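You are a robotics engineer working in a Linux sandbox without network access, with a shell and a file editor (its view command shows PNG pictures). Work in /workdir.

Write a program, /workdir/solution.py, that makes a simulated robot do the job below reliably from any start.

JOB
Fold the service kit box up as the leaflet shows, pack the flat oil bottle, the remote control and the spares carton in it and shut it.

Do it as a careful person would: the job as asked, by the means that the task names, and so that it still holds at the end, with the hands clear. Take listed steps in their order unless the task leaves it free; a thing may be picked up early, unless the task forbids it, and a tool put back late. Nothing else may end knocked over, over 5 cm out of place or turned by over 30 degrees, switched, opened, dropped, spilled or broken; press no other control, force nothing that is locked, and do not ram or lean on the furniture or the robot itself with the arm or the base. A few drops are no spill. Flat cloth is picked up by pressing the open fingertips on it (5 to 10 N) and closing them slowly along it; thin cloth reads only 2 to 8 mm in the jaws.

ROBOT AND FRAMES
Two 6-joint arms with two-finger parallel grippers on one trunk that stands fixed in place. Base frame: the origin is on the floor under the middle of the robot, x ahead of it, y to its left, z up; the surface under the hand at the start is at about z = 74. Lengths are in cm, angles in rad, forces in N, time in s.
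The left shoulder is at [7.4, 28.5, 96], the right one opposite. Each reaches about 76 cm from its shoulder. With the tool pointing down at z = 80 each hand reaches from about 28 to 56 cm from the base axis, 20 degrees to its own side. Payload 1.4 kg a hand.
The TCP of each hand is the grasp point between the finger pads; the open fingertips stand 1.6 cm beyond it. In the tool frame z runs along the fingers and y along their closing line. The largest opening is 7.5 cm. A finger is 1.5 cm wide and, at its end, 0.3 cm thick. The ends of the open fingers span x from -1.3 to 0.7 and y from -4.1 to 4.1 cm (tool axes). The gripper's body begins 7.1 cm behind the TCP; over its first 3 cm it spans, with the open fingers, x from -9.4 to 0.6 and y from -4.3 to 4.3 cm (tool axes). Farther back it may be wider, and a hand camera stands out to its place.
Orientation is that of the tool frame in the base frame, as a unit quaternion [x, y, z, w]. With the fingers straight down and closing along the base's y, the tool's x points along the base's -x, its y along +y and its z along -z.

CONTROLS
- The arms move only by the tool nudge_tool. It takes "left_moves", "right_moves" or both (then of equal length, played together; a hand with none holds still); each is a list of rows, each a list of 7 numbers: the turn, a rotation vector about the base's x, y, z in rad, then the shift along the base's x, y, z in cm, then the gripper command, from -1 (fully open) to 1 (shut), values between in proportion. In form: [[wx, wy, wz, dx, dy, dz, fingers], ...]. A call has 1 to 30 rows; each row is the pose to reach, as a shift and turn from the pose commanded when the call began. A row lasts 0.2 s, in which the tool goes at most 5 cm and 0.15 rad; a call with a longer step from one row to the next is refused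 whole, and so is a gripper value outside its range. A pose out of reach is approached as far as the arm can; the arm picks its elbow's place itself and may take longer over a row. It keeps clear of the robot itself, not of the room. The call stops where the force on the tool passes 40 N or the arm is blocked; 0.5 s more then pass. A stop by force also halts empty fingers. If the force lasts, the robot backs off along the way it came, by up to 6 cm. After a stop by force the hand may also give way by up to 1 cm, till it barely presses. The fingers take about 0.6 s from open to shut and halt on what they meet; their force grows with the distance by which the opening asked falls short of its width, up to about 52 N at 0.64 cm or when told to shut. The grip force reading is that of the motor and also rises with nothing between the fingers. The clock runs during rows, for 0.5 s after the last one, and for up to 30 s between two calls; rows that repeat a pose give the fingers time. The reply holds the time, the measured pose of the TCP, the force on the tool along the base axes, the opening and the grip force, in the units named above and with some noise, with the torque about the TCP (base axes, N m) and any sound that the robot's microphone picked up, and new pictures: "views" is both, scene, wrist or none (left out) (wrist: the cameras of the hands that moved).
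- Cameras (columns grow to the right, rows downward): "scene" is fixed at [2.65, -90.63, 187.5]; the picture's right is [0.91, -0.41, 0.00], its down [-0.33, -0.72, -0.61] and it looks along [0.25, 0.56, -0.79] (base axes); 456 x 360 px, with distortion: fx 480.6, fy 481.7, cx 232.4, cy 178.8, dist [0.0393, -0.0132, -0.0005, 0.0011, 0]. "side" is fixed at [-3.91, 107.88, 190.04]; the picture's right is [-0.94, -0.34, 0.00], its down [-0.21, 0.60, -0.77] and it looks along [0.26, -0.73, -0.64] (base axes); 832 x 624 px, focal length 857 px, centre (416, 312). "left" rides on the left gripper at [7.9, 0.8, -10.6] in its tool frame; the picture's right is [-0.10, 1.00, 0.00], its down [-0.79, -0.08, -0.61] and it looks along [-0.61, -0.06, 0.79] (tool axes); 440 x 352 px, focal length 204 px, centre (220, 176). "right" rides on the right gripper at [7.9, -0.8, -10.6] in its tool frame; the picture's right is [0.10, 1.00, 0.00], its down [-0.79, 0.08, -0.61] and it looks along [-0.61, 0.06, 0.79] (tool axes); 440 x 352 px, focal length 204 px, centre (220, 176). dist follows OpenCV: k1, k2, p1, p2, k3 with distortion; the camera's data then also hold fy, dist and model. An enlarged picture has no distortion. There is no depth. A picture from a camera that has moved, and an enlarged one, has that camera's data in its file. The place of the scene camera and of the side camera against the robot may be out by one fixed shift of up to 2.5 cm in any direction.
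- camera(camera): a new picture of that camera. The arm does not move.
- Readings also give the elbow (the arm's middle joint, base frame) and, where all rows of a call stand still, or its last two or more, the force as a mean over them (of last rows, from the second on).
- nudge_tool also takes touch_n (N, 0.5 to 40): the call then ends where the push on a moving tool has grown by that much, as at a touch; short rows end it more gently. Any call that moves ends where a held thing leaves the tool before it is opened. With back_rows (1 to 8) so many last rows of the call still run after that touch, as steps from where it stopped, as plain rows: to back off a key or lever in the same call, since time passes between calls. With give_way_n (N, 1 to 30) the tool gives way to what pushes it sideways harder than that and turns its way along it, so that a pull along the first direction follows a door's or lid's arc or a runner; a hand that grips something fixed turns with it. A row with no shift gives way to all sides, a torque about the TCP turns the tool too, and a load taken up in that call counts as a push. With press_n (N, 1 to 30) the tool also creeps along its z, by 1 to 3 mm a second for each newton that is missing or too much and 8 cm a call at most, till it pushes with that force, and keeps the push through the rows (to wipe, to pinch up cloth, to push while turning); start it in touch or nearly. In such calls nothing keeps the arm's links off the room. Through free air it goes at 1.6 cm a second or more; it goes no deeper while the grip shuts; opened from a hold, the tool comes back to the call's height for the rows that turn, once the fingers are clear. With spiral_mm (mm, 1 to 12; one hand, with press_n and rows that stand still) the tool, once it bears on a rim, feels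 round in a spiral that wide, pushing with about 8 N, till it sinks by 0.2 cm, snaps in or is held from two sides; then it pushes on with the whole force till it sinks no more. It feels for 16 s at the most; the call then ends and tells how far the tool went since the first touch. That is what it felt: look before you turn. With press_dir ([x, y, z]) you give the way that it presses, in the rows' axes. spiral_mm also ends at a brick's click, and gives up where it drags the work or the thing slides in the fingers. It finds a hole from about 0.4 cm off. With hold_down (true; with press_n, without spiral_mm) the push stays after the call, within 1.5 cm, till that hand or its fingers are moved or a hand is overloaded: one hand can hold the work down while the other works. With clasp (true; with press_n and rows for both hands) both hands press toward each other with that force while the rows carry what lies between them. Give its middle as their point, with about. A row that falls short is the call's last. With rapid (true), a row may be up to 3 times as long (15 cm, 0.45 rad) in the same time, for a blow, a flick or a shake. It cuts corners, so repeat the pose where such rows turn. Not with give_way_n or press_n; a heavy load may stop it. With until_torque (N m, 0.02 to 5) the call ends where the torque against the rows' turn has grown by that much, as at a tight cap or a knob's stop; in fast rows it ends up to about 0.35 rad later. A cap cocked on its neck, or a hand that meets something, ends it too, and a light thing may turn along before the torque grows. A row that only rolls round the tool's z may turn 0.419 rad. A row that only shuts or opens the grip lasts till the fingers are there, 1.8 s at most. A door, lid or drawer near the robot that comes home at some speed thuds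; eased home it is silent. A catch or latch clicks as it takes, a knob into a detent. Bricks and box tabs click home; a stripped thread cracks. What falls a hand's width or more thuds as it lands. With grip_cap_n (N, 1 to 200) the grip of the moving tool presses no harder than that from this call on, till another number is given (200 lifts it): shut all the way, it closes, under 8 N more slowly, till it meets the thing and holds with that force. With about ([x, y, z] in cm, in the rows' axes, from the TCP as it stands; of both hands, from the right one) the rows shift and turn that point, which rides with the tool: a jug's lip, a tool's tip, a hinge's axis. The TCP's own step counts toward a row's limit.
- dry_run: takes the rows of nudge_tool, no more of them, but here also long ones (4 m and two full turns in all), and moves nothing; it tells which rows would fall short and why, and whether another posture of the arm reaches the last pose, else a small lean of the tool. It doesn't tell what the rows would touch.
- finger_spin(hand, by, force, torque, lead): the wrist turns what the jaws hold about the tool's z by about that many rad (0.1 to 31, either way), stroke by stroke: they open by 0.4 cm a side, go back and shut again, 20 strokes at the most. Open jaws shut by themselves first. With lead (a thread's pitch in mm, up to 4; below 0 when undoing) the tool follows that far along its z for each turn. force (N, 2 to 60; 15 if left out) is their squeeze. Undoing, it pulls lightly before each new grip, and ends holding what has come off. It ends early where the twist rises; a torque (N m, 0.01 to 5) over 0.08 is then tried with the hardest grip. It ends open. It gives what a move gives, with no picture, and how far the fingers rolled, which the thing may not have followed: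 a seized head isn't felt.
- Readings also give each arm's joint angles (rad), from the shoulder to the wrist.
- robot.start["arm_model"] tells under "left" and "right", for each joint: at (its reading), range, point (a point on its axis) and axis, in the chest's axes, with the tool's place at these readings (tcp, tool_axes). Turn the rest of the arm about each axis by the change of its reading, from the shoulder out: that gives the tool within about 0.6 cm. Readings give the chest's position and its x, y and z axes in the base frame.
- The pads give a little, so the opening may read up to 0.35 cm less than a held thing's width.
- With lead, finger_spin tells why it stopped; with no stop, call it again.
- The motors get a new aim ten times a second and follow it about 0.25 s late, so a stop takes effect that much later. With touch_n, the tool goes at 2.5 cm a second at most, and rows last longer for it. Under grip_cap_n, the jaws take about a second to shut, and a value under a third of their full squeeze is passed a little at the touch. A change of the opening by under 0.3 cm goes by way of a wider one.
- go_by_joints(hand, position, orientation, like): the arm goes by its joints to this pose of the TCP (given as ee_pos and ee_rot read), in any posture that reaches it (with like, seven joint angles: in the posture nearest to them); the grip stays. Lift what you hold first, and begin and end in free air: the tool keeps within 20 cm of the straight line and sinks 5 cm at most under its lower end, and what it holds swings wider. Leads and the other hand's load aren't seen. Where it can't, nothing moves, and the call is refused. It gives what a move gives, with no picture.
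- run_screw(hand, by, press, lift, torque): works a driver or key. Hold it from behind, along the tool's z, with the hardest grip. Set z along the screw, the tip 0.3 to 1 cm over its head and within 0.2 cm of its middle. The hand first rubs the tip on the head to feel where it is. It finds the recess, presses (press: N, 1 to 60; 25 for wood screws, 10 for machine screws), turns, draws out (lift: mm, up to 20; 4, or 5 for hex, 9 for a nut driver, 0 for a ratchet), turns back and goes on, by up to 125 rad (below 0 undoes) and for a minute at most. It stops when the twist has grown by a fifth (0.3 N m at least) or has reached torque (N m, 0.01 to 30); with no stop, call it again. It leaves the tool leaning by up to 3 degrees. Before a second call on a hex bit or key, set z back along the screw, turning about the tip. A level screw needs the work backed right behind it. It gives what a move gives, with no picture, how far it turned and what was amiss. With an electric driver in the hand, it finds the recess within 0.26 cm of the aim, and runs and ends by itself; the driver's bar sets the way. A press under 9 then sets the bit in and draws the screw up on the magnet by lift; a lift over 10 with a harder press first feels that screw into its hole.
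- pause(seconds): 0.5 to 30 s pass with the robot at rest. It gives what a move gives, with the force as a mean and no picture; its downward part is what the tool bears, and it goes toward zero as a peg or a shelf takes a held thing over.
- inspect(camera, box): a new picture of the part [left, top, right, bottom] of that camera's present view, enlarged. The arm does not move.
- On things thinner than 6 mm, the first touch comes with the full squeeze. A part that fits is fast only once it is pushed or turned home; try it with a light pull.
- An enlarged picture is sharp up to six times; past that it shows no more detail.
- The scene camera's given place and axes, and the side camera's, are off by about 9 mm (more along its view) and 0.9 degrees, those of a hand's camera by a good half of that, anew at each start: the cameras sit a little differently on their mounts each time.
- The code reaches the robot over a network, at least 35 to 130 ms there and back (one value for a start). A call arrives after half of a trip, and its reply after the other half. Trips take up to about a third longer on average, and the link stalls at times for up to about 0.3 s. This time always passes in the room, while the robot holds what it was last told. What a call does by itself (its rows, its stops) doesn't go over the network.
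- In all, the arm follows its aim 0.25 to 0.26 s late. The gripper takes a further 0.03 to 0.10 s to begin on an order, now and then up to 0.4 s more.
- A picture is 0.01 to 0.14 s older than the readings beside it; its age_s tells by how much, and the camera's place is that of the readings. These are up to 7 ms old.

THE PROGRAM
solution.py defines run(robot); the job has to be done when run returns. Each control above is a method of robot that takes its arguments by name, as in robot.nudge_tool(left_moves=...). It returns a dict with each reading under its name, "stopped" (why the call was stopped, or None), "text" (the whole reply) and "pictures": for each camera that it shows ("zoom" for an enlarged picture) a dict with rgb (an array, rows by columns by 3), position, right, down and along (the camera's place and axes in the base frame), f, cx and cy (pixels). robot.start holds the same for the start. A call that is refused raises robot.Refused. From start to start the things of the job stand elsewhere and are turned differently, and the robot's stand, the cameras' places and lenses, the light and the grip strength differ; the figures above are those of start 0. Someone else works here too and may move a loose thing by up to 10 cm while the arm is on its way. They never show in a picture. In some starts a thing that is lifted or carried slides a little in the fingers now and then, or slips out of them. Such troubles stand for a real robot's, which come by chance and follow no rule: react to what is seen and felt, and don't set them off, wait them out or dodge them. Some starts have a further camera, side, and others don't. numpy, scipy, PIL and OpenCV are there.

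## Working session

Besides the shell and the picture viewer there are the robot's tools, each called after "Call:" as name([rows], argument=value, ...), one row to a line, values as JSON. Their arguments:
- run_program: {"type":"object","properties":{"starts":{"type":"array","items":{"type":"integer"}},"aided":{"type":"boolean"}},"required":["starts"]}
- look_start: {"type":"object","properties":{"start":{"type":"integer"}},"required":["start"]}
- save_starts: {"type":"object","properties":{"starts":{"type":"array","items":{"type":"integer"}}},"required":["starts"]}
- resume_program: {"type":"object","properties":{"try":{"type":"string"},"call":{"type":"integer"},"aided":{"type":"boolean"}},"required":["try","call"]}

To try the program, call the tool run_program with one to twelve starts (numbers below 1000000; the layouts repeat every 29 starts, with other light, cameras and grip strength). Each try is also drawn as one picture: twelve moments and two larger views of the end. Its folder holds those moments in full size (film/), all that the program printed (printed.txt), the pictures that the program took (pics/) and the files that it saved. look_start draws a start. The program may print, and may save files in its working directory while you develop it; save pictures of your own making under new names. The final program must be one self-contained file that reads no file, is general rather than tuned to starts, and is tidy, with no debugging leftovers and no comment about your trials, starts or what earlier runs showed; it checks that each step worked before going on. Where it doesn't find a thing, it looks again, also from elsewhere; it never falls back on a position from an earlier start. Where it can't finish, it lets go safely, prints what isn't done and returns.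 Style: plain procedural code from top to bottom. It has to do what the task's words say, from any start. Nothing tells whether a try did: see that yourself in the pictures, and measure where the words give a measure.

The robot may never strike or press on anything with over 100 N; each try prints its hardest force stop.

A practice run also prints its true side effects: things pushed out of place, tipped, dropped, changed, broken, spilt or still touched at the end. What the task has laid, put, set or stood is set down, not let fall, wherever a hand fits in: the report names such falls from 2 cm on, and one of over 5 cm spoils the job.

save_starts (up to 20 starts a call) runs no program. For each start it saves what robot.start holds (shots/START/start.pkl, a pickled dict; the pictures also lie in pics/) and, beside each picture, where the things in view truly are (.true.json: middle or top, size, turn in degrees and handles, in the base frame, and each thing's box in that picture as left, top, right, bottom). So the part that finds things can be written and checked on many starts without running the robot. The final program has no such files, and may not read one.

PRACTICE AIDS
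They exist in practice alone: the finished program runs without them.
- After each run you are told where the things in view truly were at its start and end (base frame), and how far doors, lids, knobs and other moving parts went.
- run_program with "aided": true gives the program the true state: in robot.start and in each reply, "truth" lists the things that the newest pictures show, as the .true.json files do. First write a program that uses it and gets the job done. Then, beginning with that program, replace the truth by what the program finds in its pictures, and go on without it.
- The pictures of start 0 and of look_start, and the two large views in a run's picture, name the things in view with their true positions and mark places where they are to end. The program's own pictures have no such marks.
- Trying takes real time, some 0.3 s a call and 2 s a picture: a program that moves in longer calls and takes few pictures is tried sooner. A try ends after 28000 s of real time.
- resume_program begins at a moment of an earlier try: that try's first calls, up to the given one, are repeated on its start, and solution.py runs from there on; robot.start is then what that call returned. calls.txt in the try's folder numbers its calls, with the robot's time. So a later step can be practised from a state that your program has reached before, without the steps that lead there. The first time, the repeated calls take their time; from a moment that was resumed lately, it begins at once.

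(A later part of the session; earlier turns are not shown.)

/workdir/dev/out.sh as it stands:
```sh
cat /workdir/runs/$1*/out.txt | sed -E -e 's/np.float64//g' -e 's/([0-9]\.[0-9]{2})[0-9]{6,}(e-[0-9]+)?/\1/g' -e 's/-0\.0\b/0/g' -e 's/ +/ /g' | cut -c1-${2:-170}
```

```bash
cd /workdir; sh dev/out.sh 059_start4 150 | grep -E "SEEN|miss" | sed -n 10,62p | cut -c1-140 | awk 'NR<8 || NR>30'; echo; sh dev/out.sh 059_start9 170 | grep -vE "item|peek" | sed -n 1,48p
```

```text
[47] SEEN t=117 [41.56 -6.76 -0.04] 
[51] L -2.3,18.7,0.3 miss 1.1,0.8,0.1 tilt -3,-11 w 0.0 43N f -1,-2,-9 F 3,3,9 box [40.2, -8.1, 74.1] -2.0 t0
[51] R -1.4,-4.3,0.3 miss 0.8,0.5,0.0 tilt -6,14 w 0.0 43N f -1,-2,-9 F 3,4,7 
[55] SEEN t=136 [40.77 -8.16 -0.04] 
[62] R 9.5,-5.0,0.2 miss 0.1,0.1,0.1 tilt -2,2 w 7.38 0N f -1,0,-18 F -4,0,19 box [40.1, -8.2, 74.2] -2.0 t0
[63] R 9.3,-5.0,0.2 miss 0.2,0.1,0.1 tilt -2,3 w 5.98 14N f -1,0,-18 F 2,1,17 box [40.3, -8.3, 74.1] -2.0 t0
[64] R 8.3,-5.0,0.3 miss 0.3,0.3,0.0 tilt 6,3 w 5.9 12N f -1,0,-18 F 4,1,17 side+=10
[110] R 7.0,-5.0,2.6 miss 0.0,-0.1,0.1 tilt -7,17 w 6.52 2N f -5,-0,-6 F 6,0,5 side+=138 ear+=-7 rear+=-7
[111] R 6.9,-5.0,2.5 miss 0.0,-0.1,0.1 tilt -7,17 w 6.52 2N f -6,-0,-9 F 7,0,7 side+=142 ear+=-15 rear+=-15
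[112] R 6.7,-5.0,2.3 miss -0.1,-0.2,0.1 tilt -7,17 w 6.52 3N f -7,0,-11 F 7,0,10 side+=145 ear+=-22 rear+=-22
[113] L -5.5,3.0,0.3 miss -0.1,0.1,0.4 tilt 2,-2 w 0.0 43N f 0,0,-22 F -2,1,27 side+=147 ear+=-31 rear+=-31 box [40.3, -8.4, 74.1] -3.0 t0
[114] R 12.2,-5.0,9.6 miss 0,0.0,0.2 tilt -7,17 w 6.48 0N f 0,0,0 F 0,-0,-1 side+=88 ear+=-14 rear+=-14
[119] SEEN t=281 [40.97 -8.36 -0.04] side+=88 ear+=-14 rear+=-14
[123] L 1.0,20.4,0.3 miss -0.9,0.5,0.1 tilt -8,-12 w 0.0 43N f 2,-1,-9 F -5,2,10 box [40.5, -8.5, 74.1] -2.0 t0
[123] R 2.0,-2.6,0.3 miss -1.7,0.3,0 tilt -11,13 w 0.0 43N f 2,-1,-9 F -6,1,8 
[127] SEEN t=300 [41.27 -8.46 -0.04] side+=88 ear+=-14 rear+=-14
[131] L 0.8,20.5,0.3 miss -0.9,0.4,0.1 tilt -8,-12 w 0.0 43N f 2,-1,-9 F -5,2,11 box [40.6, -8.5, 74.1] -2.0 t0
[131] R 1.7,-2.5,0.3 miss -1.6,0.4,0 tilt -10,13 w 0.0 42N f 2,-1,-9 F -6,2,9 
[135] SEEN t=319 [41.37 -8.56 -0.03] side+=88 ear+=-14 rear+=-14
[139] L 0.8,20.6,0.3 miss -1.0,0.4,0.0 tilt -8,-12 w 0.0 43N f 2,-1,-9 F -5,2,10 box [40.7, -8.6, 74.1] -2.0 t0
[139] R 1.6,-2.4,0.3 miss -1.5,0.2,-0.1 tilt -10,12 w 0.0 43N f 2,-1,-9 F -6,1,8 
[143] SEEN t=338 [41.37 -8.56 -0.04] side+=88 ear+=-14 rear+=-14
[147] L 0.7,20.6,0.3 miss -0.9,0.3,0.1 tilt -8,-12 w 0.0 43N f 2,-1,-9 F -5,2,11 
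[147] R 1.6,-2.4,0.3 miss -1.4,0.4,0 tilt -10,13 w 0.0 43N f 2,-1,-9 F -6,1,8 
[151] SEEN t=358 [41.47 -8.56 -0.04] side+=88 ear+=-14 rear+=-14
[158] SEEN t=366 [41.47 -8.56 -0.04] side+=88 ear+=-14 rear+=-14
[162] L 0.6,20.6,0.3 miss -0.6,0.3,0.1 tilt -7,-12 w 0.0 43N f 2,-1,-9 F -5,2,10 box [40.8, -8.6, 74.1] -2.0 t0
[162] R 1.5,-2.4,0.3 miss -1.3,0.2,0 tilt -10,12 w 0.0 43N f 2,-1,-9 F -6,1,8 
[166] SEEN t=385 [41.57 -8.66 -0.03] side+=88 ear+=-14 rear+=-14
[170] L 0.6,20.7,0.3 miss -0.7,0.4,0.1 tilt -7,-12 w 0.0 43N f 2,-0,-9 F -5,2,11 box [40.9, -8.7, 74.1] -2.0 t0

[17] agree (167, 103, 125, 147, 120, 144, 102, 108, 128, 139)
[17] layout 9 gauge [ 0.14 0. -0. ] [73.86]
[20] SEEN t=60 [41.24 -7.5 -0.12] 
[20] place [38. -7. -0.] edge 22.14 far 64.0
[20] slide left (0, 21, 0, -0.25)
[20] slide right (0, -2, 0, 0.25)
[24] L -5.8,21.0,0.3 miss 3.1,0.0,0.1 tilt 2,-13 w 0.0 36N f -2,0,-9 F 5,1,8 box [39.7, -7.3, 74.1] -5.0 t0
[24] R -3.0,-1.9,0.3 miss 1.5,0.0,0.1 tilt -6,11 w 0.0 39N f -2,0,-9 F 5,0,9 
[28] SEEN t=81 [39.54 -7.29 -0.08] 
[28] slide left (0, 21, 0, -0.25)
[28] slide right (0, -2, 0, 0.25)
[32] L -3.3,21.1,0.3 miss 2.8,-0.1,0.1 tilt 1,-14 w 0.0 36N f -2,0,-9 F 6,0,8 box [39.3, -7.3, 74.1] -4.0 t0
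[32] R -1.4,-1.8,0.3 miss 1.1,0.1,0.2 tilt -6,12 w 0.0 40N f -2,0,-9 F 4,-0,9 
[36] SEEN t=100 [39.24 -7.19 -0.08] 
[36] slide left (0, 21, 0, -0.25)
[36] slide right (0, -2, 0, 0.25)
[40] L -2.9,21.0,0.3 miss 2.6,0,0.1 tilt 0,-14 w 0.0 36N f -2,0,-9 F 6,0,9 box [39.1, -7.2, 74.1] -4.0 t0
[40] R -1.1,-1.9,0.3 miss 0.8,0,0.1 tilt -7,12 w 0.0 39N f -2,0,-9 F 5,-0,9 
[44] SEEN t=119 [39.04 -7.19 -0.08] 
[44] break side+ right (-2.5, 0, -1) 21
[50] R 9.5,-2.5,0.2 miss 0.2,0.2,0.2 tilt -2,-0 w 7.36 0N f -1,-0,-21 F -1,0,24 box [38.9, -7.2, 74.1] -4.0 t0
[51] R 9.3,-2.5,0.2 miss 0.2,0.2,0.0 tilt -2,0 w 6.36 13N f -1,-0,-21 F 3,2,21 box [39.0, -7.2, 74.1] -4.0 t0
[52] R 8.3,-2.5,0.3 miss 0.2,0.4,0.1 tilt 5,1 w 6.32 11N f -1,-0,-21 F 2,2,21 side+=10
[53] R 8.3,-2.5,0.3 miss 0.3,0.5,0.1 tilt 13,1 w 6.22 7N f -1,-0,-21 F 3,1,21 side+=21
[54] R 8.3,-2.5,0.3 miss 0.1,0.4,-0.1 tilt 21,1 w 5.56 0N f -1,-0,-21 F 3,1,19 side+=5 box [38.8, -7.1, 74.1] -4.0 t0
[57] R 8.3,-2.5,7.3 miss 0,-0.2,-0.3 tilt 10,-0 w 7.44 0N f 0,0,0 F -1,-1,-0 
[60] SEEN t=154 [38.95 -7.09 -0.07] side+=5
[60] break side+ right (-2.5, 0, -1) 21
[67] R 9.5,-2.5,0.2 miss 0.3,0.2,0.3 tilt -2,0 w 7.3 0N f -1,-0,-21 F -2,1,22 
[68] R 9.3,-2.5,0.2 miss 0.4,0.2,0.1 tilt -2,0 w 6.16 13N f -1,-0,-21 F 2,1,19 box [39.0, -7.1, 74.1] -4.0 t0
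[69] R 8.3,-2.5,0.3 miss 0.4,0.3,0.1 tilt 6,1 w 6.12 10N f -1,-0,-21 F 2,0,21 side+=16
[70] R 8.3,-2.5,0.3 miss 0.5,0.5,0.1 tilt 14,1 w 5.7 0N f -1,-0,-21 F 2,-1,20 side+=7 box [38.9, -7.1, 74.1] -4.0 t0
[71] R 8.3,-2.5,0.3 miss 0.5,0.3,0 tilt 22,1 w 5.56 0N f -1,-0,-21 F 3,-0,19 
[74] R 8.3,-2.5,7.3 miss 0.2,-0.3,0 tilt 10,-0 w 7.48 0N f 0,0,0 F 0,-0,-1 
[77] SEEN t=191 [39.05 -7.09 -0.07] side+=7
[77] push side+ right (-5, -0.2, 0.3, 1) hold (-5.5, 3.0, 0.03, -0.04)
[80] L -5.5,3.0,0.3 miss -0.2,-0.1,0.3 tilt 2,-2 w 0.0 36N f 0,0,-22 F -1,0,25 
[86] R 16.0,-5.0,0.0 miss 0.1,-0.1,0.4 tilt -11,17 w 6.44 0N f 0,0,-3 F 1,-1,5 
[87] R 15.0,-5.0,0.5 miss -0.1,0,0.0 tilt -12,18 w 6.5 2N f -5,-0,0 F 7,-0,-1 side+=8
[88] R 14.2,-5.0,2.4 miss 0,-0.1,-0.1 tilt -12,17 w 6.54 4N f -9,0,0 F 9,-2,0 side+=31
[89] R 13.1,-5.0,3.6 miss 0.2,-0.2,-0.2 tilt -11,17 w 6.52 3N f -7,0,-1 F 9,-1,1 side+=47 box [38.8, -7.1, 74.1] -4.0 t0
[90] R 12.0,-5.0,3.9 miss 0.2,-0.2,0.4 tilt -11,17 w 6.5 2N f -6,0,-0 F 7,-2,1 side+=64
[91] R 10.7,-5.0,3.9 miss 0.1,0.0,0.2 tilt -12,18 w 6.5 2N f -5,1,-1 F 6,-2,1 side+=83
[92] R 9.6,-5.0,3.9 miss -1.4,0.0,-0.3 tilt -14,17 w 6.5 2N f -6,1,-2 F 6,-0,1 side+=126
[93] R 8.8,-5.0,3.7 miss -1.0,0.0,-0.4 tilt -14,17 w 6.48 1N f -4,1,-3 F 5,1,1 side+=133
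[94] R 8.1,-5.0,3.4 miss -0.5,0.0,-0.3 tilt -13,17 w 6.48 1N f -3,0,-4 F 4,-0,3 side+=135 ear+=-1 rear+=-1
[95] R 7.7,-5.0,3.0 miss 0.0,0.0,0.1 tilt -12,18 w 6.48 1N f -2,0,-4 F 4,-1,3 
[96] R 7.7,-5.0,3.0 miss 0.0,0.0,0.1 tilt -12,18 w 6.48 1N f -2,0,-4 F 3,-1,4 ear+=-2 rear+=-2
```

```bash
cd /workdir; sh dev/out.sh 059_start4 170 | awk -F'[][]' '$2>=178 && $2<=200'; echo; sh dev/out.sh 059_start4 170 | awk -F'[][]' '$2>=62 && $2<=109' | grep -v SEEN
```

```text
[178] L 0.7,20.7,0.3 miss -0.7,0.3,0.1 tilt -7,-12 w 0.0 43N f 2,-0,-9 F -5,2,10 
[178] R 1.3,-2.3,0.3 miss -1.1,0.1,0 tilt -9,13 w 0.0 43N f 2,-0,-9 F -6,1,8 
[182] SEEN t=423 [41.77 -8.76 -0.03] side+=88 ear+=-14 rear+=-14
[182] break side- right (0, 0, 1) 21
[189] R -9.5,0.0,0.2 miss -3.3,-1.5,-4.1 tilt -5,-1 w 7.38 0N f 1,-0,-21 F -0,-0,-1 side+=77 box [31.6, -12.6, 69.1] 40.0 t70
[190] R -9.3,0,0.2 miss -2.9,-1.2,-3.8 tilt -4,-0 w 5.58 0N f 1,-0,-21 F -1,-1,-0 side+=72 box [29.6, -10.7, 67.8] 11.0 t59
[191] R -8.3,0,0.3 miss -2.9,-0.9,-3.7 tilt -12,-0 w 5.54 0N f 1,-0,-21 F -4,-2,2 side+=64 box [28.7, -10.5, 68.6] 8.0 t49
[192] R -8.3,0.0,0.3 miss -3.0,-0.9,-3.6 tilt -19,-1 w 5.51 0N f 1,-0,-21 F -6,-2,4 side+=50 box [28.5, -10.5, 68.8] 8.0 t47
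[193] R -8.3,0.0,0.3 miss -3.3,-1.0,-3.2 tilt -27,-2 w 5.47 0N f 1,-0,-21 F -10,-3,7 side+=43 box [27.9, -10.5, 69.4] 7.0 t41
[196] NOTE ('heard: thud',)
[196] R -8.3,0,7.3 miss 0,-0.1,-0.1 tilt -10,0 w 7.49 0N f 0,0,0 F -0,-0,-1 box [20.7, -11.9, 9.3] -179.0 t143
[199] SEEN t=459 [ 21.58 -12.01 -3.15] side+=54 ear+=-14 rear+=-14
[199] TROUBLE no hand can reach the work

[62] R 9.5,-5.0,0.2 miss 0.1,0.1,0.1 tilt -2,2 w 7.38 0N f -1,0,-18 F -4,0,19 box [40.1, -8.2, 74.2] -2.0 t0
[63] R 9.3,-5.0,0.2 miss 0.2,0.1,0.1 tilt -2,3 w 5.98 14N f -1,0,-18 F 2,1,17 box [40.3, -8.3, 74.1] -2.0 t0
[64] R 8.3,-5.0,0.3 miss 0.3,0.3,0.0 tilt 6,3 w 5.9 12N f -1,0,-18 F 4,1,17 side+=10
[65] R 8.3,-5.0,0.3 miss 0.5,0.3,0.1 tilt 14,4 w 5.94 0N f -1,0,-18 F 4,-0,18 side+=3
[66] R 8.3,-5.0,0.3 miss 0.3,0.3,0.0 tilt 21,4 w 5.62 0N f -1,0,-18 F 3,1,17 
[69] R 8.3,-5.0,7.3 miss 0.1,0.0,0 tilt 10,3 w 7.49 0N f 0,0,0 F 0,0,-1 
[72] break side+ right (-5, 0, -1) 21
[79] R 9.5,-5.0,0.2 miss 0.2,0.3,0.2 tilt -2,-0 w 7.34 0N f -1,0,-21 F -3,0,24 
[80] R 9.3,-5.0,0.2 miss 0.2,0.4,0.1 tilt -2,0 w 5.9 15N f -1,0,-21 F 1,0,20 box [40.5, -8.3, 74.1] -2.0 t0
[81] R 8.3,-5.0,0.3 miss 0.4,0.5,0.1 tilt 5,1 w 5.87 12N f -1,0,-21 F 2,2,20 side+=13
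[82] R 8.3,-5.0,0.3 miss 0.4,0.5,0.0 tilt 13,1 w 5.8 7N f -1,0,-21 F 2,1,20 side+=23
[83] R 8.3,-5.0,0.3 miss 0.2,0.5,-0.1 tilt 21,1 w 5.72 2N f -1,0,-21 F 2,-1,20 side+=33
[86] R 8.3,-5.0,7.3 miss 0.2,0.0,-0.2 tilt 10,-0 w 7.49 0N f 0,0,0 F -0,-1,0 side+=13 box [40.4, -8.3, 74.1] -2.0 t0
[89] push side+ right (-5, -0.13, 0.3, 1) hold (-5.5, 3.0, 0.03, -0.04)
[92] L -5.5,3.0,0.3 miss -0.1,-0.1,0.5 tilt 2,-2 w 0.0 43N f 0,0,-22 F -2,1,26 
[99] R 15.9,-5.0,0 miss -0.1,-0.1,0.2 tilt -8,17 w 6.44 0N f 0,0,-3 F -1,-1,6 
[100] R 14.9,-5.0,0.4 miss -0.6,0,0.1 tilt -9,17 w 6.52 2N f -5,0,0 F 5,-1,-0 side+=17
[101] R 13.5,-5.0,2.2 miss -0.2,-0.1,0.2 tilt -8,17 w 6.52 3N f -8,0,-0 F 10,-1,1 side+=41
[102] R 12.6,-5.0,3.0 miss -0.1,-0.2,0.0 tilt -8,17 w 6.52 3N f -7,0,-1 F 8,-1,0 side+=52 box [40.3, -8.4, 74.1] -2.0 t0
[103] R 11.5,-5.0,3.5 miss -0.1,-0.2,0.2 tilt -8,17 w 6.52 2N f -5,0,-1 F 6,-1,2 side+=69
[104] R 10.2,-5.0,3.7 miss 0,-0.1,0.2 tilt -7,17 w 6.52 2N f -4,1,-1 F 5,-1,1 side+=84
[105] R 9.1,-5.0,3.7 miss -0.6,-0.1,0.0 tilt -9,17 w 6.48 1N f -5,1,-2 F 5,-1,2 side+=111
[106] R 8.3,-5.0,3.5 miss -1.1,-0.1,-0.5 tilt -9,17 w 6.48 1N f -4,1,-4 F 5,-0,3 side+=134
[107] R 7.7,-5.0,3.2 miss -0.5,-0.1,-0.2 tilt -8,17 w 6.48 1N f -3,1,-5 F 4,-1,4 side+=135 ear+=-1 rear+=-1
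[108] R 7.2,-5.0,2.8 miss -0.1,0,0.1 tilt -7,17 w 6.48 1N f -2,1,-6 F 3,-2,6 
[109] R 7.2,-5.0,2.8 miss -0.1,-0.1,0.0 tilt -7,17 w 6.48 0N f -2,2,-6 F 2,-2,4 ear+=-2 rear+=-2
```

```bash
cd /workdir; for n in 9 13 22 24; do echo == $n; sh dev/out.sh 059_start$n 150 | grep -E "SEEN|TROUBLE|^\[[0-9]+\] (break|push|ear|stand|roll|drag|raise)" | awk '{ if ($2=="SEEN") { t=$3; $1="";$2="";$3=""; for(i=4;i<=NF;i++) if (index(prev," "$i" ")==0) printf " %s",$i; prev=$0" "; print "" } else printf "%s %s %s %s ->", $1,$2,$3,$4 }' | cut -c1-150; done
```

```text
== 9
 [41.24 -7.5 -0.12]
 [39.54 -7.29 -0.08]
 [39.24 -7.19
 [39.04
[44] break side+ right -> [38.95 -7.09 -0.07] side+=5
[60] break side+ right -> [39.05 side+=7
[77] push side+ right -> [38.94 -7.19 -0.08] side+=88 ear+=-14 rear+=-14
[106] break side- right -> [38.75 -7.09
[123] break side- right -> [38.45 side-=13

 [38.35
[156] push side- left -> [38.55 -6.99 side-=88 ear-=-15 rear-=-14
 [38.45
[192] ear ear+ right -> side+=83 ear+=80 ear-=-14
[213] ear ear- right -> side-=78 ear-=79
[234] ear rear+ left -> side+=76 rear+=86
[256] ear rear- left -> side-=75 rear-=89
[278] stand side+ right -> [38.25 side+=88
 ear+=79



[319] TROUBLE slide did ->




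[358] stand side- left -> [38.45 side-=88
[367] break inner right -> -7.09 top=3
[382] break inner right -> [38.34 -7.39 -0.07] top=5
[398] break inner right -> -7.59 -0.08] top=7
[414] push front right -> -0.07] front=40 top=12 side+=83 ear+=80 side-=82
[434] roll right (1.5, -> [38.64 -8.99 -0.06] front=52 top=32 inner=70 side+=88 ear+=86 side-=88 ear-=86
[466] roll right (1.5, -> [ 30.77 -22.75 1.37] front=32 top=9 inner=85 back=-5 lid=-10 side+=87 ear+=80 side-=86 ear-=80
[495] TROUBLE no hand -> 33.26 -24.56 0.98] front=41 top=12 inner=73 back=3 side+=86 ear+=81 rear+=85 side-=85 ear-=81 rear-=88
[502] TROUBLE no hand ->[510] TROUBLE the left ->
== 13
 [ 41.53 -12.31 0.1 ]
 [40.8 -8.81 0.06]
[28] break side+ right -> [40.9
[45] break side+ right -> [41.
[62] break side+ right ->
[79] break side+ right -> side+=8
[96] push side+ right -> [40.9 -8.91 0.05] side+=88 ear+=-14 rear+=-14
[126] break side- right -> side-=14
[143] push side- left -> [41. 0.04] side-=92 ear-=-32 rear-=-32
[170] ear ear+ right -> side+=77 ear+=78
[191] ear ear- right -> side-=84 ear-=76
[212] ear rear+ left -> side+=73 rear+=91
[235] ear rear- left -> side-=80 rear-=86
[256] stand side+ right -> [40.9 side+=88
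[265] stand side- left -> 0.05] rear+=90 side-=92
[274] break inner right -> [41.01 -9.31 top=3
 [40.7 -8.31 0.04]
[299] break inner right -> -8.61 top=5
[315] break inner right -> [40.8 -9.11 top=7
[332] push front right -> front=39 top=12 side+=82 side-=82 ear-=77
[353] roll right (0, -> -9.01 front=90 top=77 inner=102 side+=89 ear+=90 side-=89 ear-=90
[384] break wing+ left -> [40.9
[401] break wing+ left -> [41. wing+=12
[418] push wing+ left -> [41.2 -8.91 0.06] wing+=90
[447] break wing- left -> [41.1 wing-=19
[464] push wing- left -> [40.9 -8.71 -0.06] wing+=89 wing-=47
[491] push wing- left ->[509] TROUBLE the left -> wing-=79
[519] push wing- left -> wing-=101
[543] break flap left -> -8.41 flap=16
[559] TROUBLE the two ->
[566] TROUBLE the two ->
[573] TROUBLE the two ->
[580] TROUBLE the two ->
[587] TROUBLE the two ->
== 22
 [41.37 7.8 -3.03]
 [39.67 8.52 -3.08]
 [39.28 8.63 -3.09]
 [38.98 8.73
[44] break side+ left -> [38.88 8.63
[60] break side+ left -> [38.78 -3.1 ]
[76] break side+ left ->
[93] break side+ left -> [38.68 8.64 side+=13
[108] push side+ right -> [38.87 8.43 -3.08] side+=86 ear+=-10 rear+=-10
[136] break side- left -> [38.97 8.53 side-=7
[151] push side- left -> [38.87 side-=88 ear-=-17 rear-=-17
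[181] ear ear+ left -> side+=77 ear+=78
[201] ear ear- left -> side-=84 ear-=80
[222] ear rear+ right -> side+=73 rear+=90
[244] ear rear- right -> 8.43 side-=77 rear-=86
[266] stand side+ right -> [38.97 side+=87
[275] stand side- left -> [38.87 side+=86 side-=89
[284] break inner left -> [38.78 8.73 -3.09] top=3 ear+=77
[300] break inner left -> 8.93 -3.08] top=5 rear-=85
[317] break inner left -> 9.23 -3.09] top=7
[331] push front left -> 9.13 front=40 top=13 side+=81 ear+=78 side-=84
[353] roll left (0, -> [38.88 9.03 -3.1 ] front=90 top=78 inner=101 side+=89 ear+=90 side-=89 ear-=90
[383] break wing+ right -> [38.68 8.94 -3.11] wing+=17
[400] push wing+ right -> [37.59 9.85 -2.87] wing+=14
 [37.49 9.55 -2.92]
 9.45 -2.93]
 [37.59 rear+=89
 [37.58 9.35 -2.94]
[462] TROUBLE slide did ->

 9.25
 -2.95]

[501] TROUBLE slide did ->

 [37.68 -2.96]
 9.15

[540] TROUBLE slide did ->
 -2.97]


 [37.58
[579] TROUBLE slide did ->
== 24
 [48.48 -5.1 -0.21]
 [42.55 -7.85 -0.08]
 [41.85 -8.17 -0.06]
 [41.56 -8.37 -0.05]
 [41.36 -8.48
[52] TROUBLE slide did ->
 [41.26 -0.04]
 [41.16 -0.05]
[75] break side+ right -> [40.86 -8.59 -0.06] side+=12
[92] push side+ right -> side+=88 ear+=-14 rear+=-14
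[121] break side- right -> [40.96 -0.05] side-=13
[137] push side- left -> [41.16 -8.58 -0.06] side-=87 ear-=-13 rear-=-13
[165] ear ear+ right -> side+=79 ear+=79
[186] ear ear- right -> side-=78 ear-=78
[206] ear rear+ left -> -0.07] side+=75 rear+=88
[227] ear rear- left -> side-=74 rear-=90
[249] stand side+ right -> -8.48 -0.06] side+=88 ear-=77
[258] stand side- left -> [41.26 side-=88
 [41.16 -8.58
[275] break inner right -> [41.17 -8.88 -0.05] top=3
[292] break inner right -> [41.18 -9.28 top=5 ear+=78
[309] break inner right -> [41.19 -9.68 top=7
[325] push front right -> front=40 top=12 side+=82 ear+=79 side-=81 ear-=78
[346] roll right (0, -> [ 41.62 -10.87 front=52 top=33 inner=70 side+=88 ear+=86 rear+=87 side-=87 ear-=85
 41.3 -10.08 -0.04] front=51 ear+=85
 [41.1 -9.89
[395] roll right (0, -> [ 41.3 -10.18 -0.03] front=52 top=34 inner=74 rear-=89
 [41.09 -9.69 -0.02] front=51
[431] roll right (1.5, -> [ 40.92 -10.89 -0.03] front=52 ear+=86
[460] roll right (0, -> 40.34 -11.7 0.02] ear+=85
```

```bash
cd /workdir; sh dev/out.sh 059_start24 175 | awk -F'[][]' '$2>=346 && $2<=378' | grep -v SEEN; echo; sh dev/out.sh 059_start9 175 | awk -F'[][]' '$2>=434 && $2<=465' | grep -v SEEN;  echo; sh dev/out.sh 059_start13 175 | awk -F'[][]' '$2>=353 && $2<=382' | grep -v SEEN
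```

```text
[346] roll right (0, 0, -1) hold (-3.0, 7.0, -0.14, -0.21)
[349] L -3.0,7.0,0.3 miss 0.2,-0.1,0.4 tilt -7,-12 w 0.0 40N f 0,0,-22 F -1,1,24 front=39
[351] R 0,-17.1,5.5 miss 0,-0.2,0.0 tilt 0,25 w 2.05 0N f 0,0,0 F -1,0,0 
[352] R 0,-13.8,5.5 miss 0.0,-0.3,0.2 tilt 1,25 w 2.04 0N f 0,0,0 F 2,-1,1 front=46 top=13 inner=2
[353] R 0,-9.9,7.7 miss -0.2,0.1,0 tilt -0,22 w 3.38 0N f -0,2,-1 F 0,-1,-0 front=74 top=15 back=2 side+=81 ear+=86 side-=80 ear-=86 box [38.8, -10.7, 74.3] -4.0 t1
[354] R 0.0,-7.0,8.1 miss 0.0,0.2,0.1 tilt 0,16 w 5.42 0N f 0,3,-1 F -1,-3,1 front=91 top=21 inner=6 back=0 ear+=94 ear-=93 box [38.8, -10.7, 74.1] -4.0 t0
[355] R 0.0,-5.8,7.9 miss 0.1,0.2,-0.2 tilt 0,16 w 5.42 0N f 0,4,-5 F -1,-4,4 front=93 top=32 inner=11 side+=80 ear+=106 side-=79 ear-=105
[356] R 0.0,-4.5,6.6 miss 0.2,-0.2,-0.1 tilt 0,15 w 5.44 0N f 0,3,-7 F -0,-4,5 top=55 inner=14 ear+=107 side-=80 ear-=107
[357] R 0.0,-4.2,5.1 miss 0.2,-0.4,0.8 tilt 1,15 w 5.44 0N f -0,2,-8 F -1,-4,14 top=48 inner=34 side+=81 ear+=106 side-=81 ear-=106
[358] R 0,-4.4,3.6 miss 0.2,-0.2,1.6 tilt 1,16 w 4.03 0N f -0,3,-10 F -1,-8,20 front=92 inner=46 side+=83 ear+=104 side-=83 ear-=104
[359] R 0,-4.9,2.7 miss 0.2,0.1,2.2 tilt 0,14 w 3.56 5N f -0,5,-13 F -3,-8,25 front=91 top=39 inner=63 side+=84 ear+=101 side-=84 ear-=102
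[360] STOP stopped in row 2 (right hand): the held thing left the tool; the commanded pose is now the measured one
[361] R 0,-5.7,2.1 miss -0.2,0.1,-1.6 tilt -0,5 w 2.7 5N f -1,5,-13 F -1,-3,3 front=89 top=50 inner=106 side+=87 ear+=90 side-=87 ear-=90 box [38.7, -10.8, 74.1] -4.0 t0
[362] R 0.0,-5.3,1.1 miss -0.1,0.4,0.1 tilt -0,-7 w 3.48 47N f 0,2,0 F -1,-3,1 top=13 inner=124 back=4 box [38.8, -10.7, 74.7] -4.0 t4
[363] R 0.0,-6.0,0.9 miss -0.1,0,0.4 tilt -0,-8 w 1.98 18N f -0,2,0 F -1,-4,3 front=90 top=38 inner=126 side+=88 side-=88 box [38.9, -10.4, 74.7] -4.0 t4
[364] STOP stopped in row 4 (right hand): the held thing left the tool; the commanded pose is now the measured one
[364] R 0.2,-6.6,0.8 miss 0.0,0.0,0.0 tilt 0,-7 w 1.74 2N f 0,0,0 F 1,-2,1 top=50 inner=120 back=2 box [39.0, -10.5, 74.4] -4.0 t2
[365] R 0,-7.3,0.9 miss 0.1,0.4,0 tilt 0,-6 w 0.94 26N f -0,2,0 F 1,-1,2 front=91 top=58 inner=122 box [38.9, -10.2, 74.5] -4.0 t2
[366] R 0,-7.3,0.9 miss 0.2,0.4,0.0 tilt 0,-6 w 0.94 26N f -0,1,-3 F 0,-1,3 inner=121 rear+=87
[367] R 0,-7.3,0.9 miss 0.3,0.9,-0.4 tilt 0,-5 w 0.94 26N f -0,1,-8 F -1,-2,5 top=59 inner=120 back=0 box [39.0, -9.6, 74.2] -4.0 t0
[368] R 0,-7.3,0.9 miss 0.3,1.0,-0.4 tilt 0,-4 w 0.94 26N f -0,1,-14 F -1,-2,15 box [39.1, -9.6, 74.1] -4.0 t0
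[369] R 0,-7.3,0.9 miss 0.4,1.1,-0.3 tilt 0,-4 w 0.94 26N f -0,1,-20 F -1,-3,21 
[370] R 0,-7.3,0.9 miss 0.4,1.1,-0.3 tilt 0,-4 w 0.94 26N f -0,1,-20 F -2,-2,22 
[371] R 0,-7.3,0.9 miss 0.4,1.1,-0.3 tilt 0,-4 w 0.94 26N f -0,1,-20 F -2,-3,21 
[373] STOP stopped in row 7 (right hand): the held thing left the tool; the commanded pose is now the measured one
[373] R 0.5,-6.9,9.4 miss 0.0,0.0,0.0 tilt 1,-7 w 2.99 0N f 0,0,0 F 1,1,1 front=52 top=33 inner=70 ear+=86 side-=87 ear-=85 box [39.2, -11.9, 74.1] -4.0 t0
[375] fly left [ 2.24 -6.12 9.11]

[434] roll right (1.5, 0, -1) hold (0.0, 7.0, -0.13, -0.21)
[437] L 0.0,7.0,0.3 miss 0.1,-0.2,0.3 tilt -6,-13 w 0.0 40N f 0,0,-22 F -0,1,25 
[439] R 1.5,-17.1,5.6 miss 0,-0.1,0.1 tilt 0,25 w 2.04 0N f 0,0,0 F 0,-0,0 
[440] R 1.5,-13.8,5.6 miss -0.2,-0.3,0 tilt -1,25 w 2.04 0N f 0,0,0 F 0,-2,1 front=45 top=14 inner=2
[441] R 1.5,-9.9,7.7 miss -0.2,0.0,-0.1 tilt -1,22 w 3.3 0N f 0,2,-0 F -1,-2,-2 front=74 top=15 inner=3 back=1 side+=81 ear+=86 side-=81 ear-=86 box [38.2, -7.6, 74.2] -4.0 t0
[442] R 1.5,-7.0,8.1 miss 0.2,0.3,0.3 tilt 0,16 w 5.48 0N f 0,3,-1 F -2,-4,1 front=91 top=22 inner=7 back=0 ear+=93 ear-=93 box [38.2, -7.6, 74.1] -4.0 t0
[443] R 1.5,-5.8,7.9 miss 0.2,0.1,-0.1 tilt 0,15 w 5.48 0N f 0,4,-4 F -2,-4,4 front=93 top=32 inner=11 ear+=106 ear-=106
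[444] R 1.5,-4.5,6.6 miss 0.1,-0.3,-0.1 tilt 0,14 w 5.48 0N f 0,3,-7 F -2,-3,6 top=57 inner=13
[445] R 1.5,-4.2,5.1 miss 0.4,-0.4,0.9 tilt 1,14 w 5.48 0N f -0,3,-8 F -0,-5,13 front=92 top=51 inner=30 side+=82 side-=82
[446] R 1.5,-4.4,3.6 miss 0.3,-0.2,1.6 tilt 1,15 w 3.98 0N f -0,4,-10 F -1,-8,20 top=52 inner=44 side+=84 ear+=103 side-=84 ear-=103
[447] R 1.5,-4.9,2.7 miss 0.4,0.2,2.0 tilt 0,13 w 3.52 4N f -0,6,-13 F -1,-8,21 front=91 top=42 inner=64 ear+=101 ear-=100
[448] R 1.5,-5.7,2.1 miss 0,0.1,-0.7 tilt 0,6 w 2.68 3N f -0,6,-13 F 0,-4,7 front=89 top=61 inner=95 side+=87 ear+=90 side-=87 ear-=90
[449] R 1.5,-5.3,1.1 miss -0.2,0.5,0 tilt -1,-7 w 3.58 3N f 0,2,0 F -2,-2,-0 front=90 top=52 inner=91 back=3 box [38.2, -7.6, 74.6] -4.0 t3
[450] R 1.5,-6.0,0.9 miss -0.2,-0.4,0.3 tilt -1,-9 w 2.02 7N f 0,2,0 F -2,-5,2 inner=114 ear+=91 ear-=91
[451] STOP stopped in row 3 (right hand): the held thing left the tool; the commanded pose is now the measured one
[451] R 1.3,-7.0,1.1 miss 0.0,0.0,0.0 tilt -1,-9 w 1.74 2N f 0,0,0 F 2,-2,2 top=54 inner=118 back=2 side+=88 ear+=90 side-=88 ear-=90 box [38.3, -7.7, 74.5] -4.0 t2
[452] R 1.5,-7.3,0.9 miss -0.1,0,0.6 tilt -1,-8 w 0.9 32N f 0,2,0 F 2,-3,2 front=91 top=58 inner=122 back=4 box [38.3, -7.6, 74.7] -4.0 t4
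[453] R 1.5,-7.3,0.9 miss -0.1,-0.1,0.4 tilt -1,-7 w 0.9 31N f 0,1,-3 F 1,-3,3 inner=121 box [38.3, -7.6, 74.6] -4.0 t3
[454] R 1.5,-7.3,0.9 miss 0,0,0.3 tilt -1,-7 w 0.92 32N f 0,1,-8 F 1,-4,6 top=59 inner=120 back=3 box [38.3, -7.6, 74.5] -4.0 t3
[455] R 1.5,-7.3,0.9 miss 0.1,0,-0.4 tilt -0,-6 w 1.04 16N f 0,1,-14 F -1,-5,11 front=90 top=60 back=0 box [38.3, -7.5, 74.1] -4.0 t0
[456] R 1.5,-7.3,0.9 miss 0.1,0.0,-0.4 tilt -0,-6 w 1.06 21N f 0,1,-20 F -4,-6,19 front=91
[457] R 1.5,-7.3,0.9 miss 0.1,0,-0.4 tilt -0,-6 w 1.08 12N f 0,1,-20 F -1,-5,19 front=90
[458] R 1.5,-7.3,0.9 miss 0.1,0,-0.4 tilt -0,-6 w 1.08 12N f 0,1,-20 F -1,-4,19 box [38.3, -7.5, 74.1] -3.0 t0
[460] R 1.5,-7.3,11.9 miss 0.1,0.1,0 tilt 0,-8 w 2.96 0N f 0,0,0 F 0,-0,-1 front=52 top=32 inner=70 ear+=86 ear-=86 box [38.5, -9.0, 74.1] -3.0 t0
[462] fly left [ 2.97 -5.75 8.23]

[353] roll right (0, 0, -1) hold (-3.0, 7.0, -0.14, -0.21)
[356] L -3.0,7.0,0.3 miss -0.2,0,0.1 tilt -9,-11 w 0.0 41N f 0,0,-22 F 1,-0,25 front=39
[358] R 0.0,-17.1,5.5 miss -0.2,-0.3,0 tilt 0,25 w 2.0 0N f 0,0,0 F 0,-1,1 
[359] R 0.0,-13.8,5.5 miss 0.1,-0.3,0.1 tilt 0,25 w 2.0 0N f 0,0,0 F 2,-1,0 front=45 top=13 inner=2 ear+=79 side-=81 ear-=78
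[360] R 0,-9.9,7.7 miss 0.1,-0.1,-0.2 tilt -0,22 w 3.51 0N f -0,2,-0 F -0,-1,-2 front=74 top=14 back=1 side+=80 ear+=86 side-=80 ear-=86 box [40.6, -9.3, 74.2] 2.0 t1
[361] R 0.0,-7.0,8.1 miss 0.1,0,-0.1 tilt 0,15 w 5.42 0N f -0,3,-1 F -1,-4,0 front=91 top=19 inner=4 back=2 ear+=93 ear-=93 box [40.6, -9.3, 74.4] 2.0 t2
[362] R 0,-5.8,7.9 miss 0.1,-0.1,-0.2 tilt 0,15 w 5.42 0N f -0,4,-4 F -2,-5,2 front=93 top=29 inner=10 back=0 ear+=106 ear-=106 box [40.6, -9.3, 74.1] 2.0 t0
[363] R 0,-4.5,6.6 miss 0.2,-0.4,-0.2 tilt 0,14 w 5.42 0N f -0,3,-6 F 1,-5,6 top=56 inner=13 ear+=108 ear-=108
[364] R 0.0,-4.2,5.1 miss 0.3,-0.6,0.9 tilt 1,15 w 5.45 0N f -0,3,-7 F 1,-6,13 top=55 inner=21 side+=81 ear+=109 side-=81
[365] R 0,-4.4,3.6 miss 0.3,-0.4,1.8 tilt 0,16 w 4.0 0N f -0,4,-9 F -1,-8,18 front=92 top=54 inner=34 side+=83 ear+=108 side-=83
[366] R 0,-4.9,2.7 miss 0.2,0.2,2.5 tilt -1,15 w 3.42 0N f -0,6,-13 F -3,-9,22 top=56 inner=36 side+=84 ear+=107 side-=84 ear-=107
[367] R 0,-5.7,2.1 miss 0.3,0.5,2.9 tilt -0,8 w 2.96 16N f -0,6,-13 F -3,-7,24 front=91 top=44 inner=59 side+=85 ear+=104 side-=85 ear-=105
[368] R 0.0,-5.3,1.1 miss 0.1,0.4,0.9 tilt -0,-7 w 3.65 3N f -0,2,0 F -2,-3,3 front=90 top=81 inner=61 side+=89 ear+=91 side-=89 ear-=90
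[369] R 0.0,-6.0,0.9 miss 0.0,-0.4,1.3 tilt -1,-8 w 2.06 10N f -0,2,0 F -2,-5,7 front=91 inner=83 ear+=92 ear-=92 box [40.6, -9.2, 74.1] 2.0 t0
[370] R 0.0,-6.6,0.9 miss 0.1,-0.2,1.4 tilt -1,-7 w 1.45 6N f -0,2,0 F 1,-2,7 front=90 top=69 inner=105 ear+=90 ear-=90
[371] R 0,-7.3,0.9 miss 0.0,0.0,1.3 tilt -1,-6 w 1.01 32N f -0,2,0 F 1,-3,5 inner=111
[372] R 0,-7.3,0.9 miss 0.2,0,1.4 tilt -0,-6 w 1.07 8N f -0,1,-3 F 1,-1,8 top=70 inner=110
[373] R 0,-7.3,0.9 miss 0.2,0,1.4 tilt -0,-6 w 1.07 9N f -0,1,-8 F -0,-1,13 top=73 inner=107
[374] R 0,-7.3,0.9 miss 0.2,0.1,1.4 tilt -0,-6 w 1.07 15N f -0,1,-14 F -1,-2,18 top=74
[375] R 0,-7.3,0.9 miss 0.3,0.1,1.4 tilt 0,-6 w 1.04 20N f -0,1,-20 F 0,-2,26 top=75 inner=106
[376] R 0,-7.3,0.9 miss 0.3,0.1,0.3 tilt 0,-6 w 1.1 14N f -0,1,-20 F -0,-2,22 top=79 inner=102
[377] R 0,-7.3,0.9 miss 0.4,0.0,-0.3 tilt 0,-6 w 1.13 10N f -0,1,-20 F -0,-2,19 inner=101
[379] R 0,-7.3,11.9 miss 0.2,-0.7,0.1 tilt 0,-9 w 2.99 0N f 0,0,0 F -0,0,-1 top=77 inner=102
```

```bash
cd /workdir; sh dev/out.sh 059_start13 175 | awk -F'[][]' '$2>=464 && $2<=540' | grep -v SEEN; echo; sh dev/out.sh 059_start22 175 | awk -F'[][]' '$2>=353 && $2<=430' | grep -v SEEN | sed -n '1p;9,100p'
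```

```text
[464] push wing- left (25, -0.2, 0.3, -1) hold (1.0, 14.5, -0.01, 0.34)
[467] R 1.0,14.5,0.3 miss 0.2,0,0.6 tilt 1,20 w 0.0 41N f 0,0,-17 F -1,-2,21 box [40.9, -9.0, 74.2] 3.0 t0
[473] L -14.6,25.0,0.0 miss -0.8,0.6,-0.5 tilt 10,-16 w 6.47 0N f 0,0,-3 F 0,0,1 wing+=89
[474] L -13.6,25.0,-0.1 miss 0.4,0.0,0.0 tilt 12,-17 w 6.53 2N f 5,-0,0 F -6,1,1 wing-=20
[475] L -12.4,25.0,1.4 miss 0.4,0.4,0 tilt 13,-17 w 6.55 3N f 8,0,-0 F -8,2,-0 wing-=46 box [40.9, -9.0, 74.2] 2.0 t0
[476] L -11.9,25.0,1.8 miss 0.5,0.4,0.0 tilt 13,-17 w 6.53 3N f 7,-0,-0 F -6,1,0 wing-=56
[477] L -11.0,25.0,2.2 miss 0.3,0.2,0 tilt 13,-17 w 6.53 2N f 5,-1,-0 F -6,2,-0 wing-=67 box [41.0, -9.0, 74.2] 2.0 t0
[478] L -9.9,25.0,2.5 miss -0.1,0.1,-0.1 tilt 12,-17 w 6.5 2N f 4,-1,0 F -6,3,1 wing-=78
[479] L -9.0,25.0,2.5 miss -0.7,0.1,-0.1 tilt 10,-17 w 6.53 3N f 5,-1,0 F -8,2,2 wing-=82
[480] L -8.4,25.0,2.3 miss -1.3,0.1,-0.3 tilt 9,-17 w 6.53 3N f 5,-1,-2 F -7,2,2 wing-=84
[481] L -7.9,25.0,2.1 miss -1.8,0.1,-0.4 tilt 8,-17 w 6.53 3N f 6,-1,-3 F -8,2,4 wing-=83
[482] L -7.5,25.0,1.8 miss -2.0,0.2,-0.6 tilt 8,-17 w 6.55 3N f 6,-0,-4 F -10,1,5 box [41.0, -9.0, 74.1] 2.0 t0
[483] L -7.2,25.0,1.5 miss -1.7,0.4,-0.6 tilt 8,-16 w 6.55 3N f 7,0,-4 F -8,2,4 box [41.0, -9.0, 74.2] 1.0 t0
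[484] L -7.0,25.0,1.2 miss -1.8,0.4,-0.5 tilt 8,-16 w 6.55 4N f 7,0,-4 F -9,2,5 
[485] L -7.0,25.0,1.2 miss -0.4,1.1,-0.5 tilt 11,-15 w 6.55 4N f 8,0,-4 F -8,2,-0 wing-=82 box [40.8, -8.9, 74.2] -3.0 t0
[486] R 1.0,14.5,0.3 miss 1.5,0.1,0.6 tilt 4,21 w 0.0 41N f 0,0,-17 F 1,-2,19 box [40.8, -8.9, 74.2] -4.0 t0
[487] L -11.6,25.0,8.3 miss 0.2,-0.2,0.2 tilt 12,-18 w 6.47 0N f 0,0,0 F 1,-0,-1 wing-=47
[491] push wing- left (25, -0.2, 0.3, 1) hold (-2.0, 17.0, -0.03, 0.34)
[494] R -2.0,17.0,0.3 miss -0.1,0.1,0.6 tilt -3,20 w 0.0 40N f 0,0,-17 F -1,-2,21 box [40.7, -8.9, 74.2] -4.0 t0
[500] L -11.9,25.0,1.5 miss 0.1,0.2,-0.4 tilt 12,-17 w 6.5 0N f 3,-0,-3 F -4,-1,1 wing-=54
[501] L -11.0,25.0,2.1 miss -0.3,0.2,-0.4 tilt 11,-17 w 6.5 0N f 1,1,0 F -2,0,-0 wing-=65
[502] L -9.9,25.0,2.5 miss -0.7,0.2,-0.1 tilt 10,-17 w 6.5 1N f 1,1,3 F -3,1,-1 wing-=77
[503] L -9.0,25.0,2.5 miss -1.3,0.2,-0.1 tilt 9,-17 w 6.53 3N f 2,0,2 F -6,2,-1 wing-=82
[504] L -8.4,25.0,2.3 miss -1.8,0.1,-0.3 tilt 8,-17 w 6.53 2N f 4,-1,-0 F -7,2,3 wing-=84
[505] L -7.9,25.0,2.1 miss -2.1,0,-0.3 tilt 7,-18 w 6.55 4N f 5,-2,-2 F -10,3,4 wing-=89
[506] L -7.5,25.0,1.8 miss -1.7,0,-0.3 tilt 7,-18 w 6.55 4N f 6,-2,-3 F -9,2,4 wing-=122
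[507] L -7.2,25.0,1.5 miss -1.0,-0.1,-0.3 tilt 9,-18 w 6.55 4N f 7,-3,-4 F -8,1,3 wing-=155
[508] L -7.0,25.0,1.2 miss 6.1,-0.3,1.7 tilt 24,-19 w 6.47 0N f 8,-2,-4 F 0,-0,1 wing-=80
[509] TROUBLE the left hand lost its touch
[519] push wing- left (25, -0.2, 0.3, 1) hold (-2.0, 17.0, -0.03, 0.34)
[522] R -2.0,17.0,0.3 miss 0,0.4,0.6 tilt -2,21 w 0.0 41N f 0,0,-17 F -1,-1,21 wing-=79
[530] L -9.0,25.0,2.5 miss -0.3,0.1,-0.1 tilt 11,-17 w 6.5 1N f 2,0,-0 F -3,-0,-0 wing-=109
[531] L -8.4,25.0,2.3 miss -0.5,0.1,-0.1 tilt 10,-17 w 6.5 1N f 3,-0,-1 F -4,0,0 wing-=121
[532] L -7.9,25.0,2.1 miss -0.7,0.1,-0.1 tilt 10,-17 w 6.5 2N f 3,-1,-2 F -5,2,2 wing-=132
[533] L -7.5,25.0,1.8 miss -0.8,0.1,-0.1 tilt 10,-17 w 6.5 2N f 3,-1,-3 F -5,1,4 wing-=144
[534] L -7.2,25.0,1.5 miss -0.8,0.1,-0.1 tilt 10,-17 w 6.53 2N f 3,-1,-4 F -5,1,4 wing-=154
[535] L -7.0,25.0,1.2 miss -0.9,0.1,-0.2 tilt 10,-17 w 6.53 2N f 4,-2,-5 F -5,1,4 wing-=164
[536] L -7.0,25.0,1.2 miss 0.1,0,-0.1 tilt 12,-18 w 6.5 1N f 4,-2,-5 F -4,-1,3 wing-=167
[537] R -2.0,17.0,0.3 miss 0.0,0.4,0.6 tilt -3,21 w 0.0 41N f 0,0,-17 F -1,-1,21 wing-=168
[538] L -11.6,25.0,8.3 miss 0.1,-0.1,0.3 tilt 12,-18 w 6.47 0N f 0,0,0 F 0,-0,-0 wing-=101

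[353] roll left (0, 0, 1) hold (3.0, 7.0, -0.15, 0.21)
[364] L 0.0,-4.2,5.1 miss 0,-0.6,0.6 tilt -0,14 w 5.49 0N f -0,3,-7 F 0,-4,12 front=92 top=63 inner=18 side+=83 ear+=109 side-=83
[365] L 0.0,-4.4,3.6 miss -0.1,-0.3,1.5 tilt -0,15 w 4.07 0N f -0,4,-9 F -1,-8,18 front=91 top=68 inner=24 side+=86 ear+=108 side-=86 ear-=109
[366] L 0.0,-4.9,2.7 miss 0,0.1,2.1 tilt 0,14 w 3.53 6N f -0,6,-12 F 3,-9,24 top=65 inner=31 side+=87 side-=87
[367] L 0.0,-5.7,2.1 miss 0.0,0.1,-0.2 tilt 0,6 w 2.7 4N f -0,6,-13 F -0,-5,10 front=90 top=89 inner=62 side+=89 ear+=90 side-=89 ear-=90
[368] L 0.0,-5.3,1.1 miss -0.1,0.4,0.0 tilt -0,-7 w 3.74 9N f -0,2,0 F 1,-2,0 top=84 inner=61 back=1 side-=90 box [38.5, 9.6, 74.2] -176.0 t1
[369] L 0,-6.0,0.9 miss -0.2,-0.5,0.7 tilt -0,-9 w 1.99 6N f 0,2,0 F 2,-6,5 top=74 inner=94 back=0 side-=89 box [38.6, 9.5, 74.1] -177.0 t0
[370] STOP stopped in row 3 (left hand): the held thing left the tool; the commanded pose is now the measured one
[370] L -0.2,-7.1,1.8 miss 0.0,0.0,0.0 tilt 0,-9 w 1.75 3N f 0,0,0 F -2,-2,6 front=89 top=70 inner=104 side+=88 box [38.6, 9.6, 74.2] -177.0 t0
[371] L 0,-7.3,0.9 miss -0.3,-0.1,0.9 tilt 0,-8 w 1.08 36N f 0,2,0 F -0,-5,9 front=90 top=69 inner=111 box [38.6, 9.5, 74.1] -177.0 t0
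[372] L 0,-7.3,0.9 miss -0.3,-0.1,0.9 tilt 0,-7 w 1.14 9N f 0,1,-3 F -1,-2,10 top=72 inner=108
[373] L 0,-7.3,0.9 miss -0.4,0,0.8 tilt -0,-7 w 1.14 9N f 0,1,-8 F -1,-2,14 top=76 inner=105 side+=89
[374] L 0,-7.3,0.9 miss -0.4,0,0.7 tilt -0,-7 w 1.14 12N f 0,1,-14 F -0,-3,18 top=78 inner=103
[375] NOTE ('heard: click, click',)
[375] L 0,-7.3,0.9 miss -0.5,0,0.7 tilt -0,-7 w 1.12 16N f 0,1,-20 F 0,-3,24 top=79 inner=101
[377] L 0,-7.3,11.9 miss -0.1,-0.2,-0.1 tilt 0,-8 w 3.04 0N f 0,0,0 F -0,0,-0 top=78
[379] fly right [2.89 5.59 7.59]
[383] break wing+ right (21, 0, 1) 21
[390] R 8.2,21.0,0.2 miss 0,-0.3,0.1 tilt -2,-1 w 7.32 0N f -1,-0,-21 F -3,-1,25 
[391] STOP stopped in row 2 (right hand): the force on the tool passed its limit at 40 N (the readings are from after the
[391] R 8.6,20.9,0.4 miss 0.0,0.0,0.0 tilt -3,-1 w 7.01 0N f 0,0,0 F -1,-2,2 box [38.6, 9.5, 74.2] -177.0 t0
[392] R 7.0,21.0,0.3 miss -0.1,-0.1,-0.1 tilt 5,-0 w 6.16 10N f -1,-0,-21 F 3,-0,23 wing+=12 box [38.5, 9.4, 74.2] -177.0 t0
[393] R 7.0,21.0,0.3 miss 0.3,0,-0.1 tilt 13,0 w 5.91 9N f -1,-0,-21 F 4,-1,23 wing+=25
[394] R 7.0,21.0,0.3 miss 0.4,0.1,-0.2 tilt 22,0 w 5.7 6N f -1,-0,-21 F 3,-0,22 wing+=39
[397] R 7.0,21.0,7.3 miss 0.4,0.2,-0.3 tilt 11,-0 w 7.5 0N f 0,0,0 F 1,0,-1 wing+=17 box [38.4, 9.4, 74.2] -177.0 t0
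[400] push wing+ right (25, -0.13, -0.3, -1) hold (2.0, 14.5, -0.15, -0.2)
[403] L 2.0,14.5,0.3 miss -0.1,0.3,0.3 tilt 9,12 w 0.0 44N f 0,0,-17 F -1,-0,21 
[410] STOP stopped in row 3 (right hand): the force on the tool passed its limit at 40 N (the readings are from after the
[410] R 14.4,25.1,0.2 miss 0.0,0.0,0.0 tilt -8,-17 w 6.5 0N f 0,0,0 F -1,-0,1 
[411] R 13.6,25.0,0.2 miss -1.0,0.2,0.1 tilt -10,-17 w 6.54 1N f -5,-0,0 F 5,2,1 wing+=18 box [38.3, 9.6, 74.2] -175.0 t0
[412] R 11.8,25.0,1.7 miss -3.3,1.0,0.1 tilt -14,-15 w 6.54 2N f -8,-0,-0 F 3,2,-1 lid=3 wing+=36 box [37.3, 10.3, 74.1] -165.0 t0
[413] R 11.3,25.0,2.2 miss -2.9,1.0,-0.1 tilt -14,-14 w 6.54 2N f -7,-0,-0 F 4,3,-1 lid=5 box [37.2, 10.3, 74.1] -164.0 t0
[414] R 10.4,25.0,2.6 miss -1.5,0.5,-0.1 tilt -11,-16 w 6.52 1N f -4,-2,-1 F 3,1,0 lid=6 wing+=31
[415] R 9.3,25.0,2.8 miss -1.4,-0.6,0.7 tilt -10,-19 w 6.5 0N f -2,-3,0 F 1,1,0 lid=0 wing+=18 box [37.2, 10.3, 74.2] -164.0 t0
[416] R 8.4,25.0,2.8 miss -1.6,-0.6,0.5 tilt -11,-19 w 6.5 0N f -2,-2,-1 F 1,-2,0 
[417] R 7.8,25.0,2.6 miss -0.1,-0.1,-0.2 tilt -7,-17 w 6.5 0N f -1,-1,-2 F 1,-0,0 
[418] R 7.3,25.0,2.4 miss 0.6,0.1,-0.4 tilt -6,-17 w 6.5 0N f 0,-0,-2 F 1,-0,-0 
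[419] R 6.9,25.0,2.1 miss 1.0,0.1,-0.4 tilt -5,-17 w 6.5 0N f 1,1,-1 F 2,-1,1 
[420] R 6.6,25.0,1.8 miss 1.3,0.3,-0.4 tilt -5,-16 w 6.5 0N f 1,1,-1 F 1,-0,0 wing+=16 box [37.2, 10.3, 74.1] -164.0 t0
[421] R 6.4,25.0,1.5 miss 1.4,0.2,-0.4 tilt -5,-16 w 6.5 0N f 1,1,-1 F 1,-0,1 wing+=12 box [37.2, 10.3, 74.2] -164.0 t0
[422] R 6.4,25.0,1.5 miss 0.4,0.2,-0.2 tilt -7,-17 w 6.5 0N f 0,1,-1 F 1,-1,1 wing+=14 box [37.3, 10.3, 74.1] -164.0 t0
[423] L 2.0,14.5,0.3 miss -0.5,0.4,0.8 tilt 8,12 w 0.0 44N f 0,0,-17 F -0,-0,0 
[424] R 11.0,25.0,8.7 miss -0.1,-0.1,0 tilt -7,-17 w 6.5 0N f 0,0,0 F -1,0,-1 
[426] fly left [ 1. -3.79 6.96]
[430] slide left (0, -2, 0, -0.25)
[430] slide right (0, 21, 0, 0.25)
```

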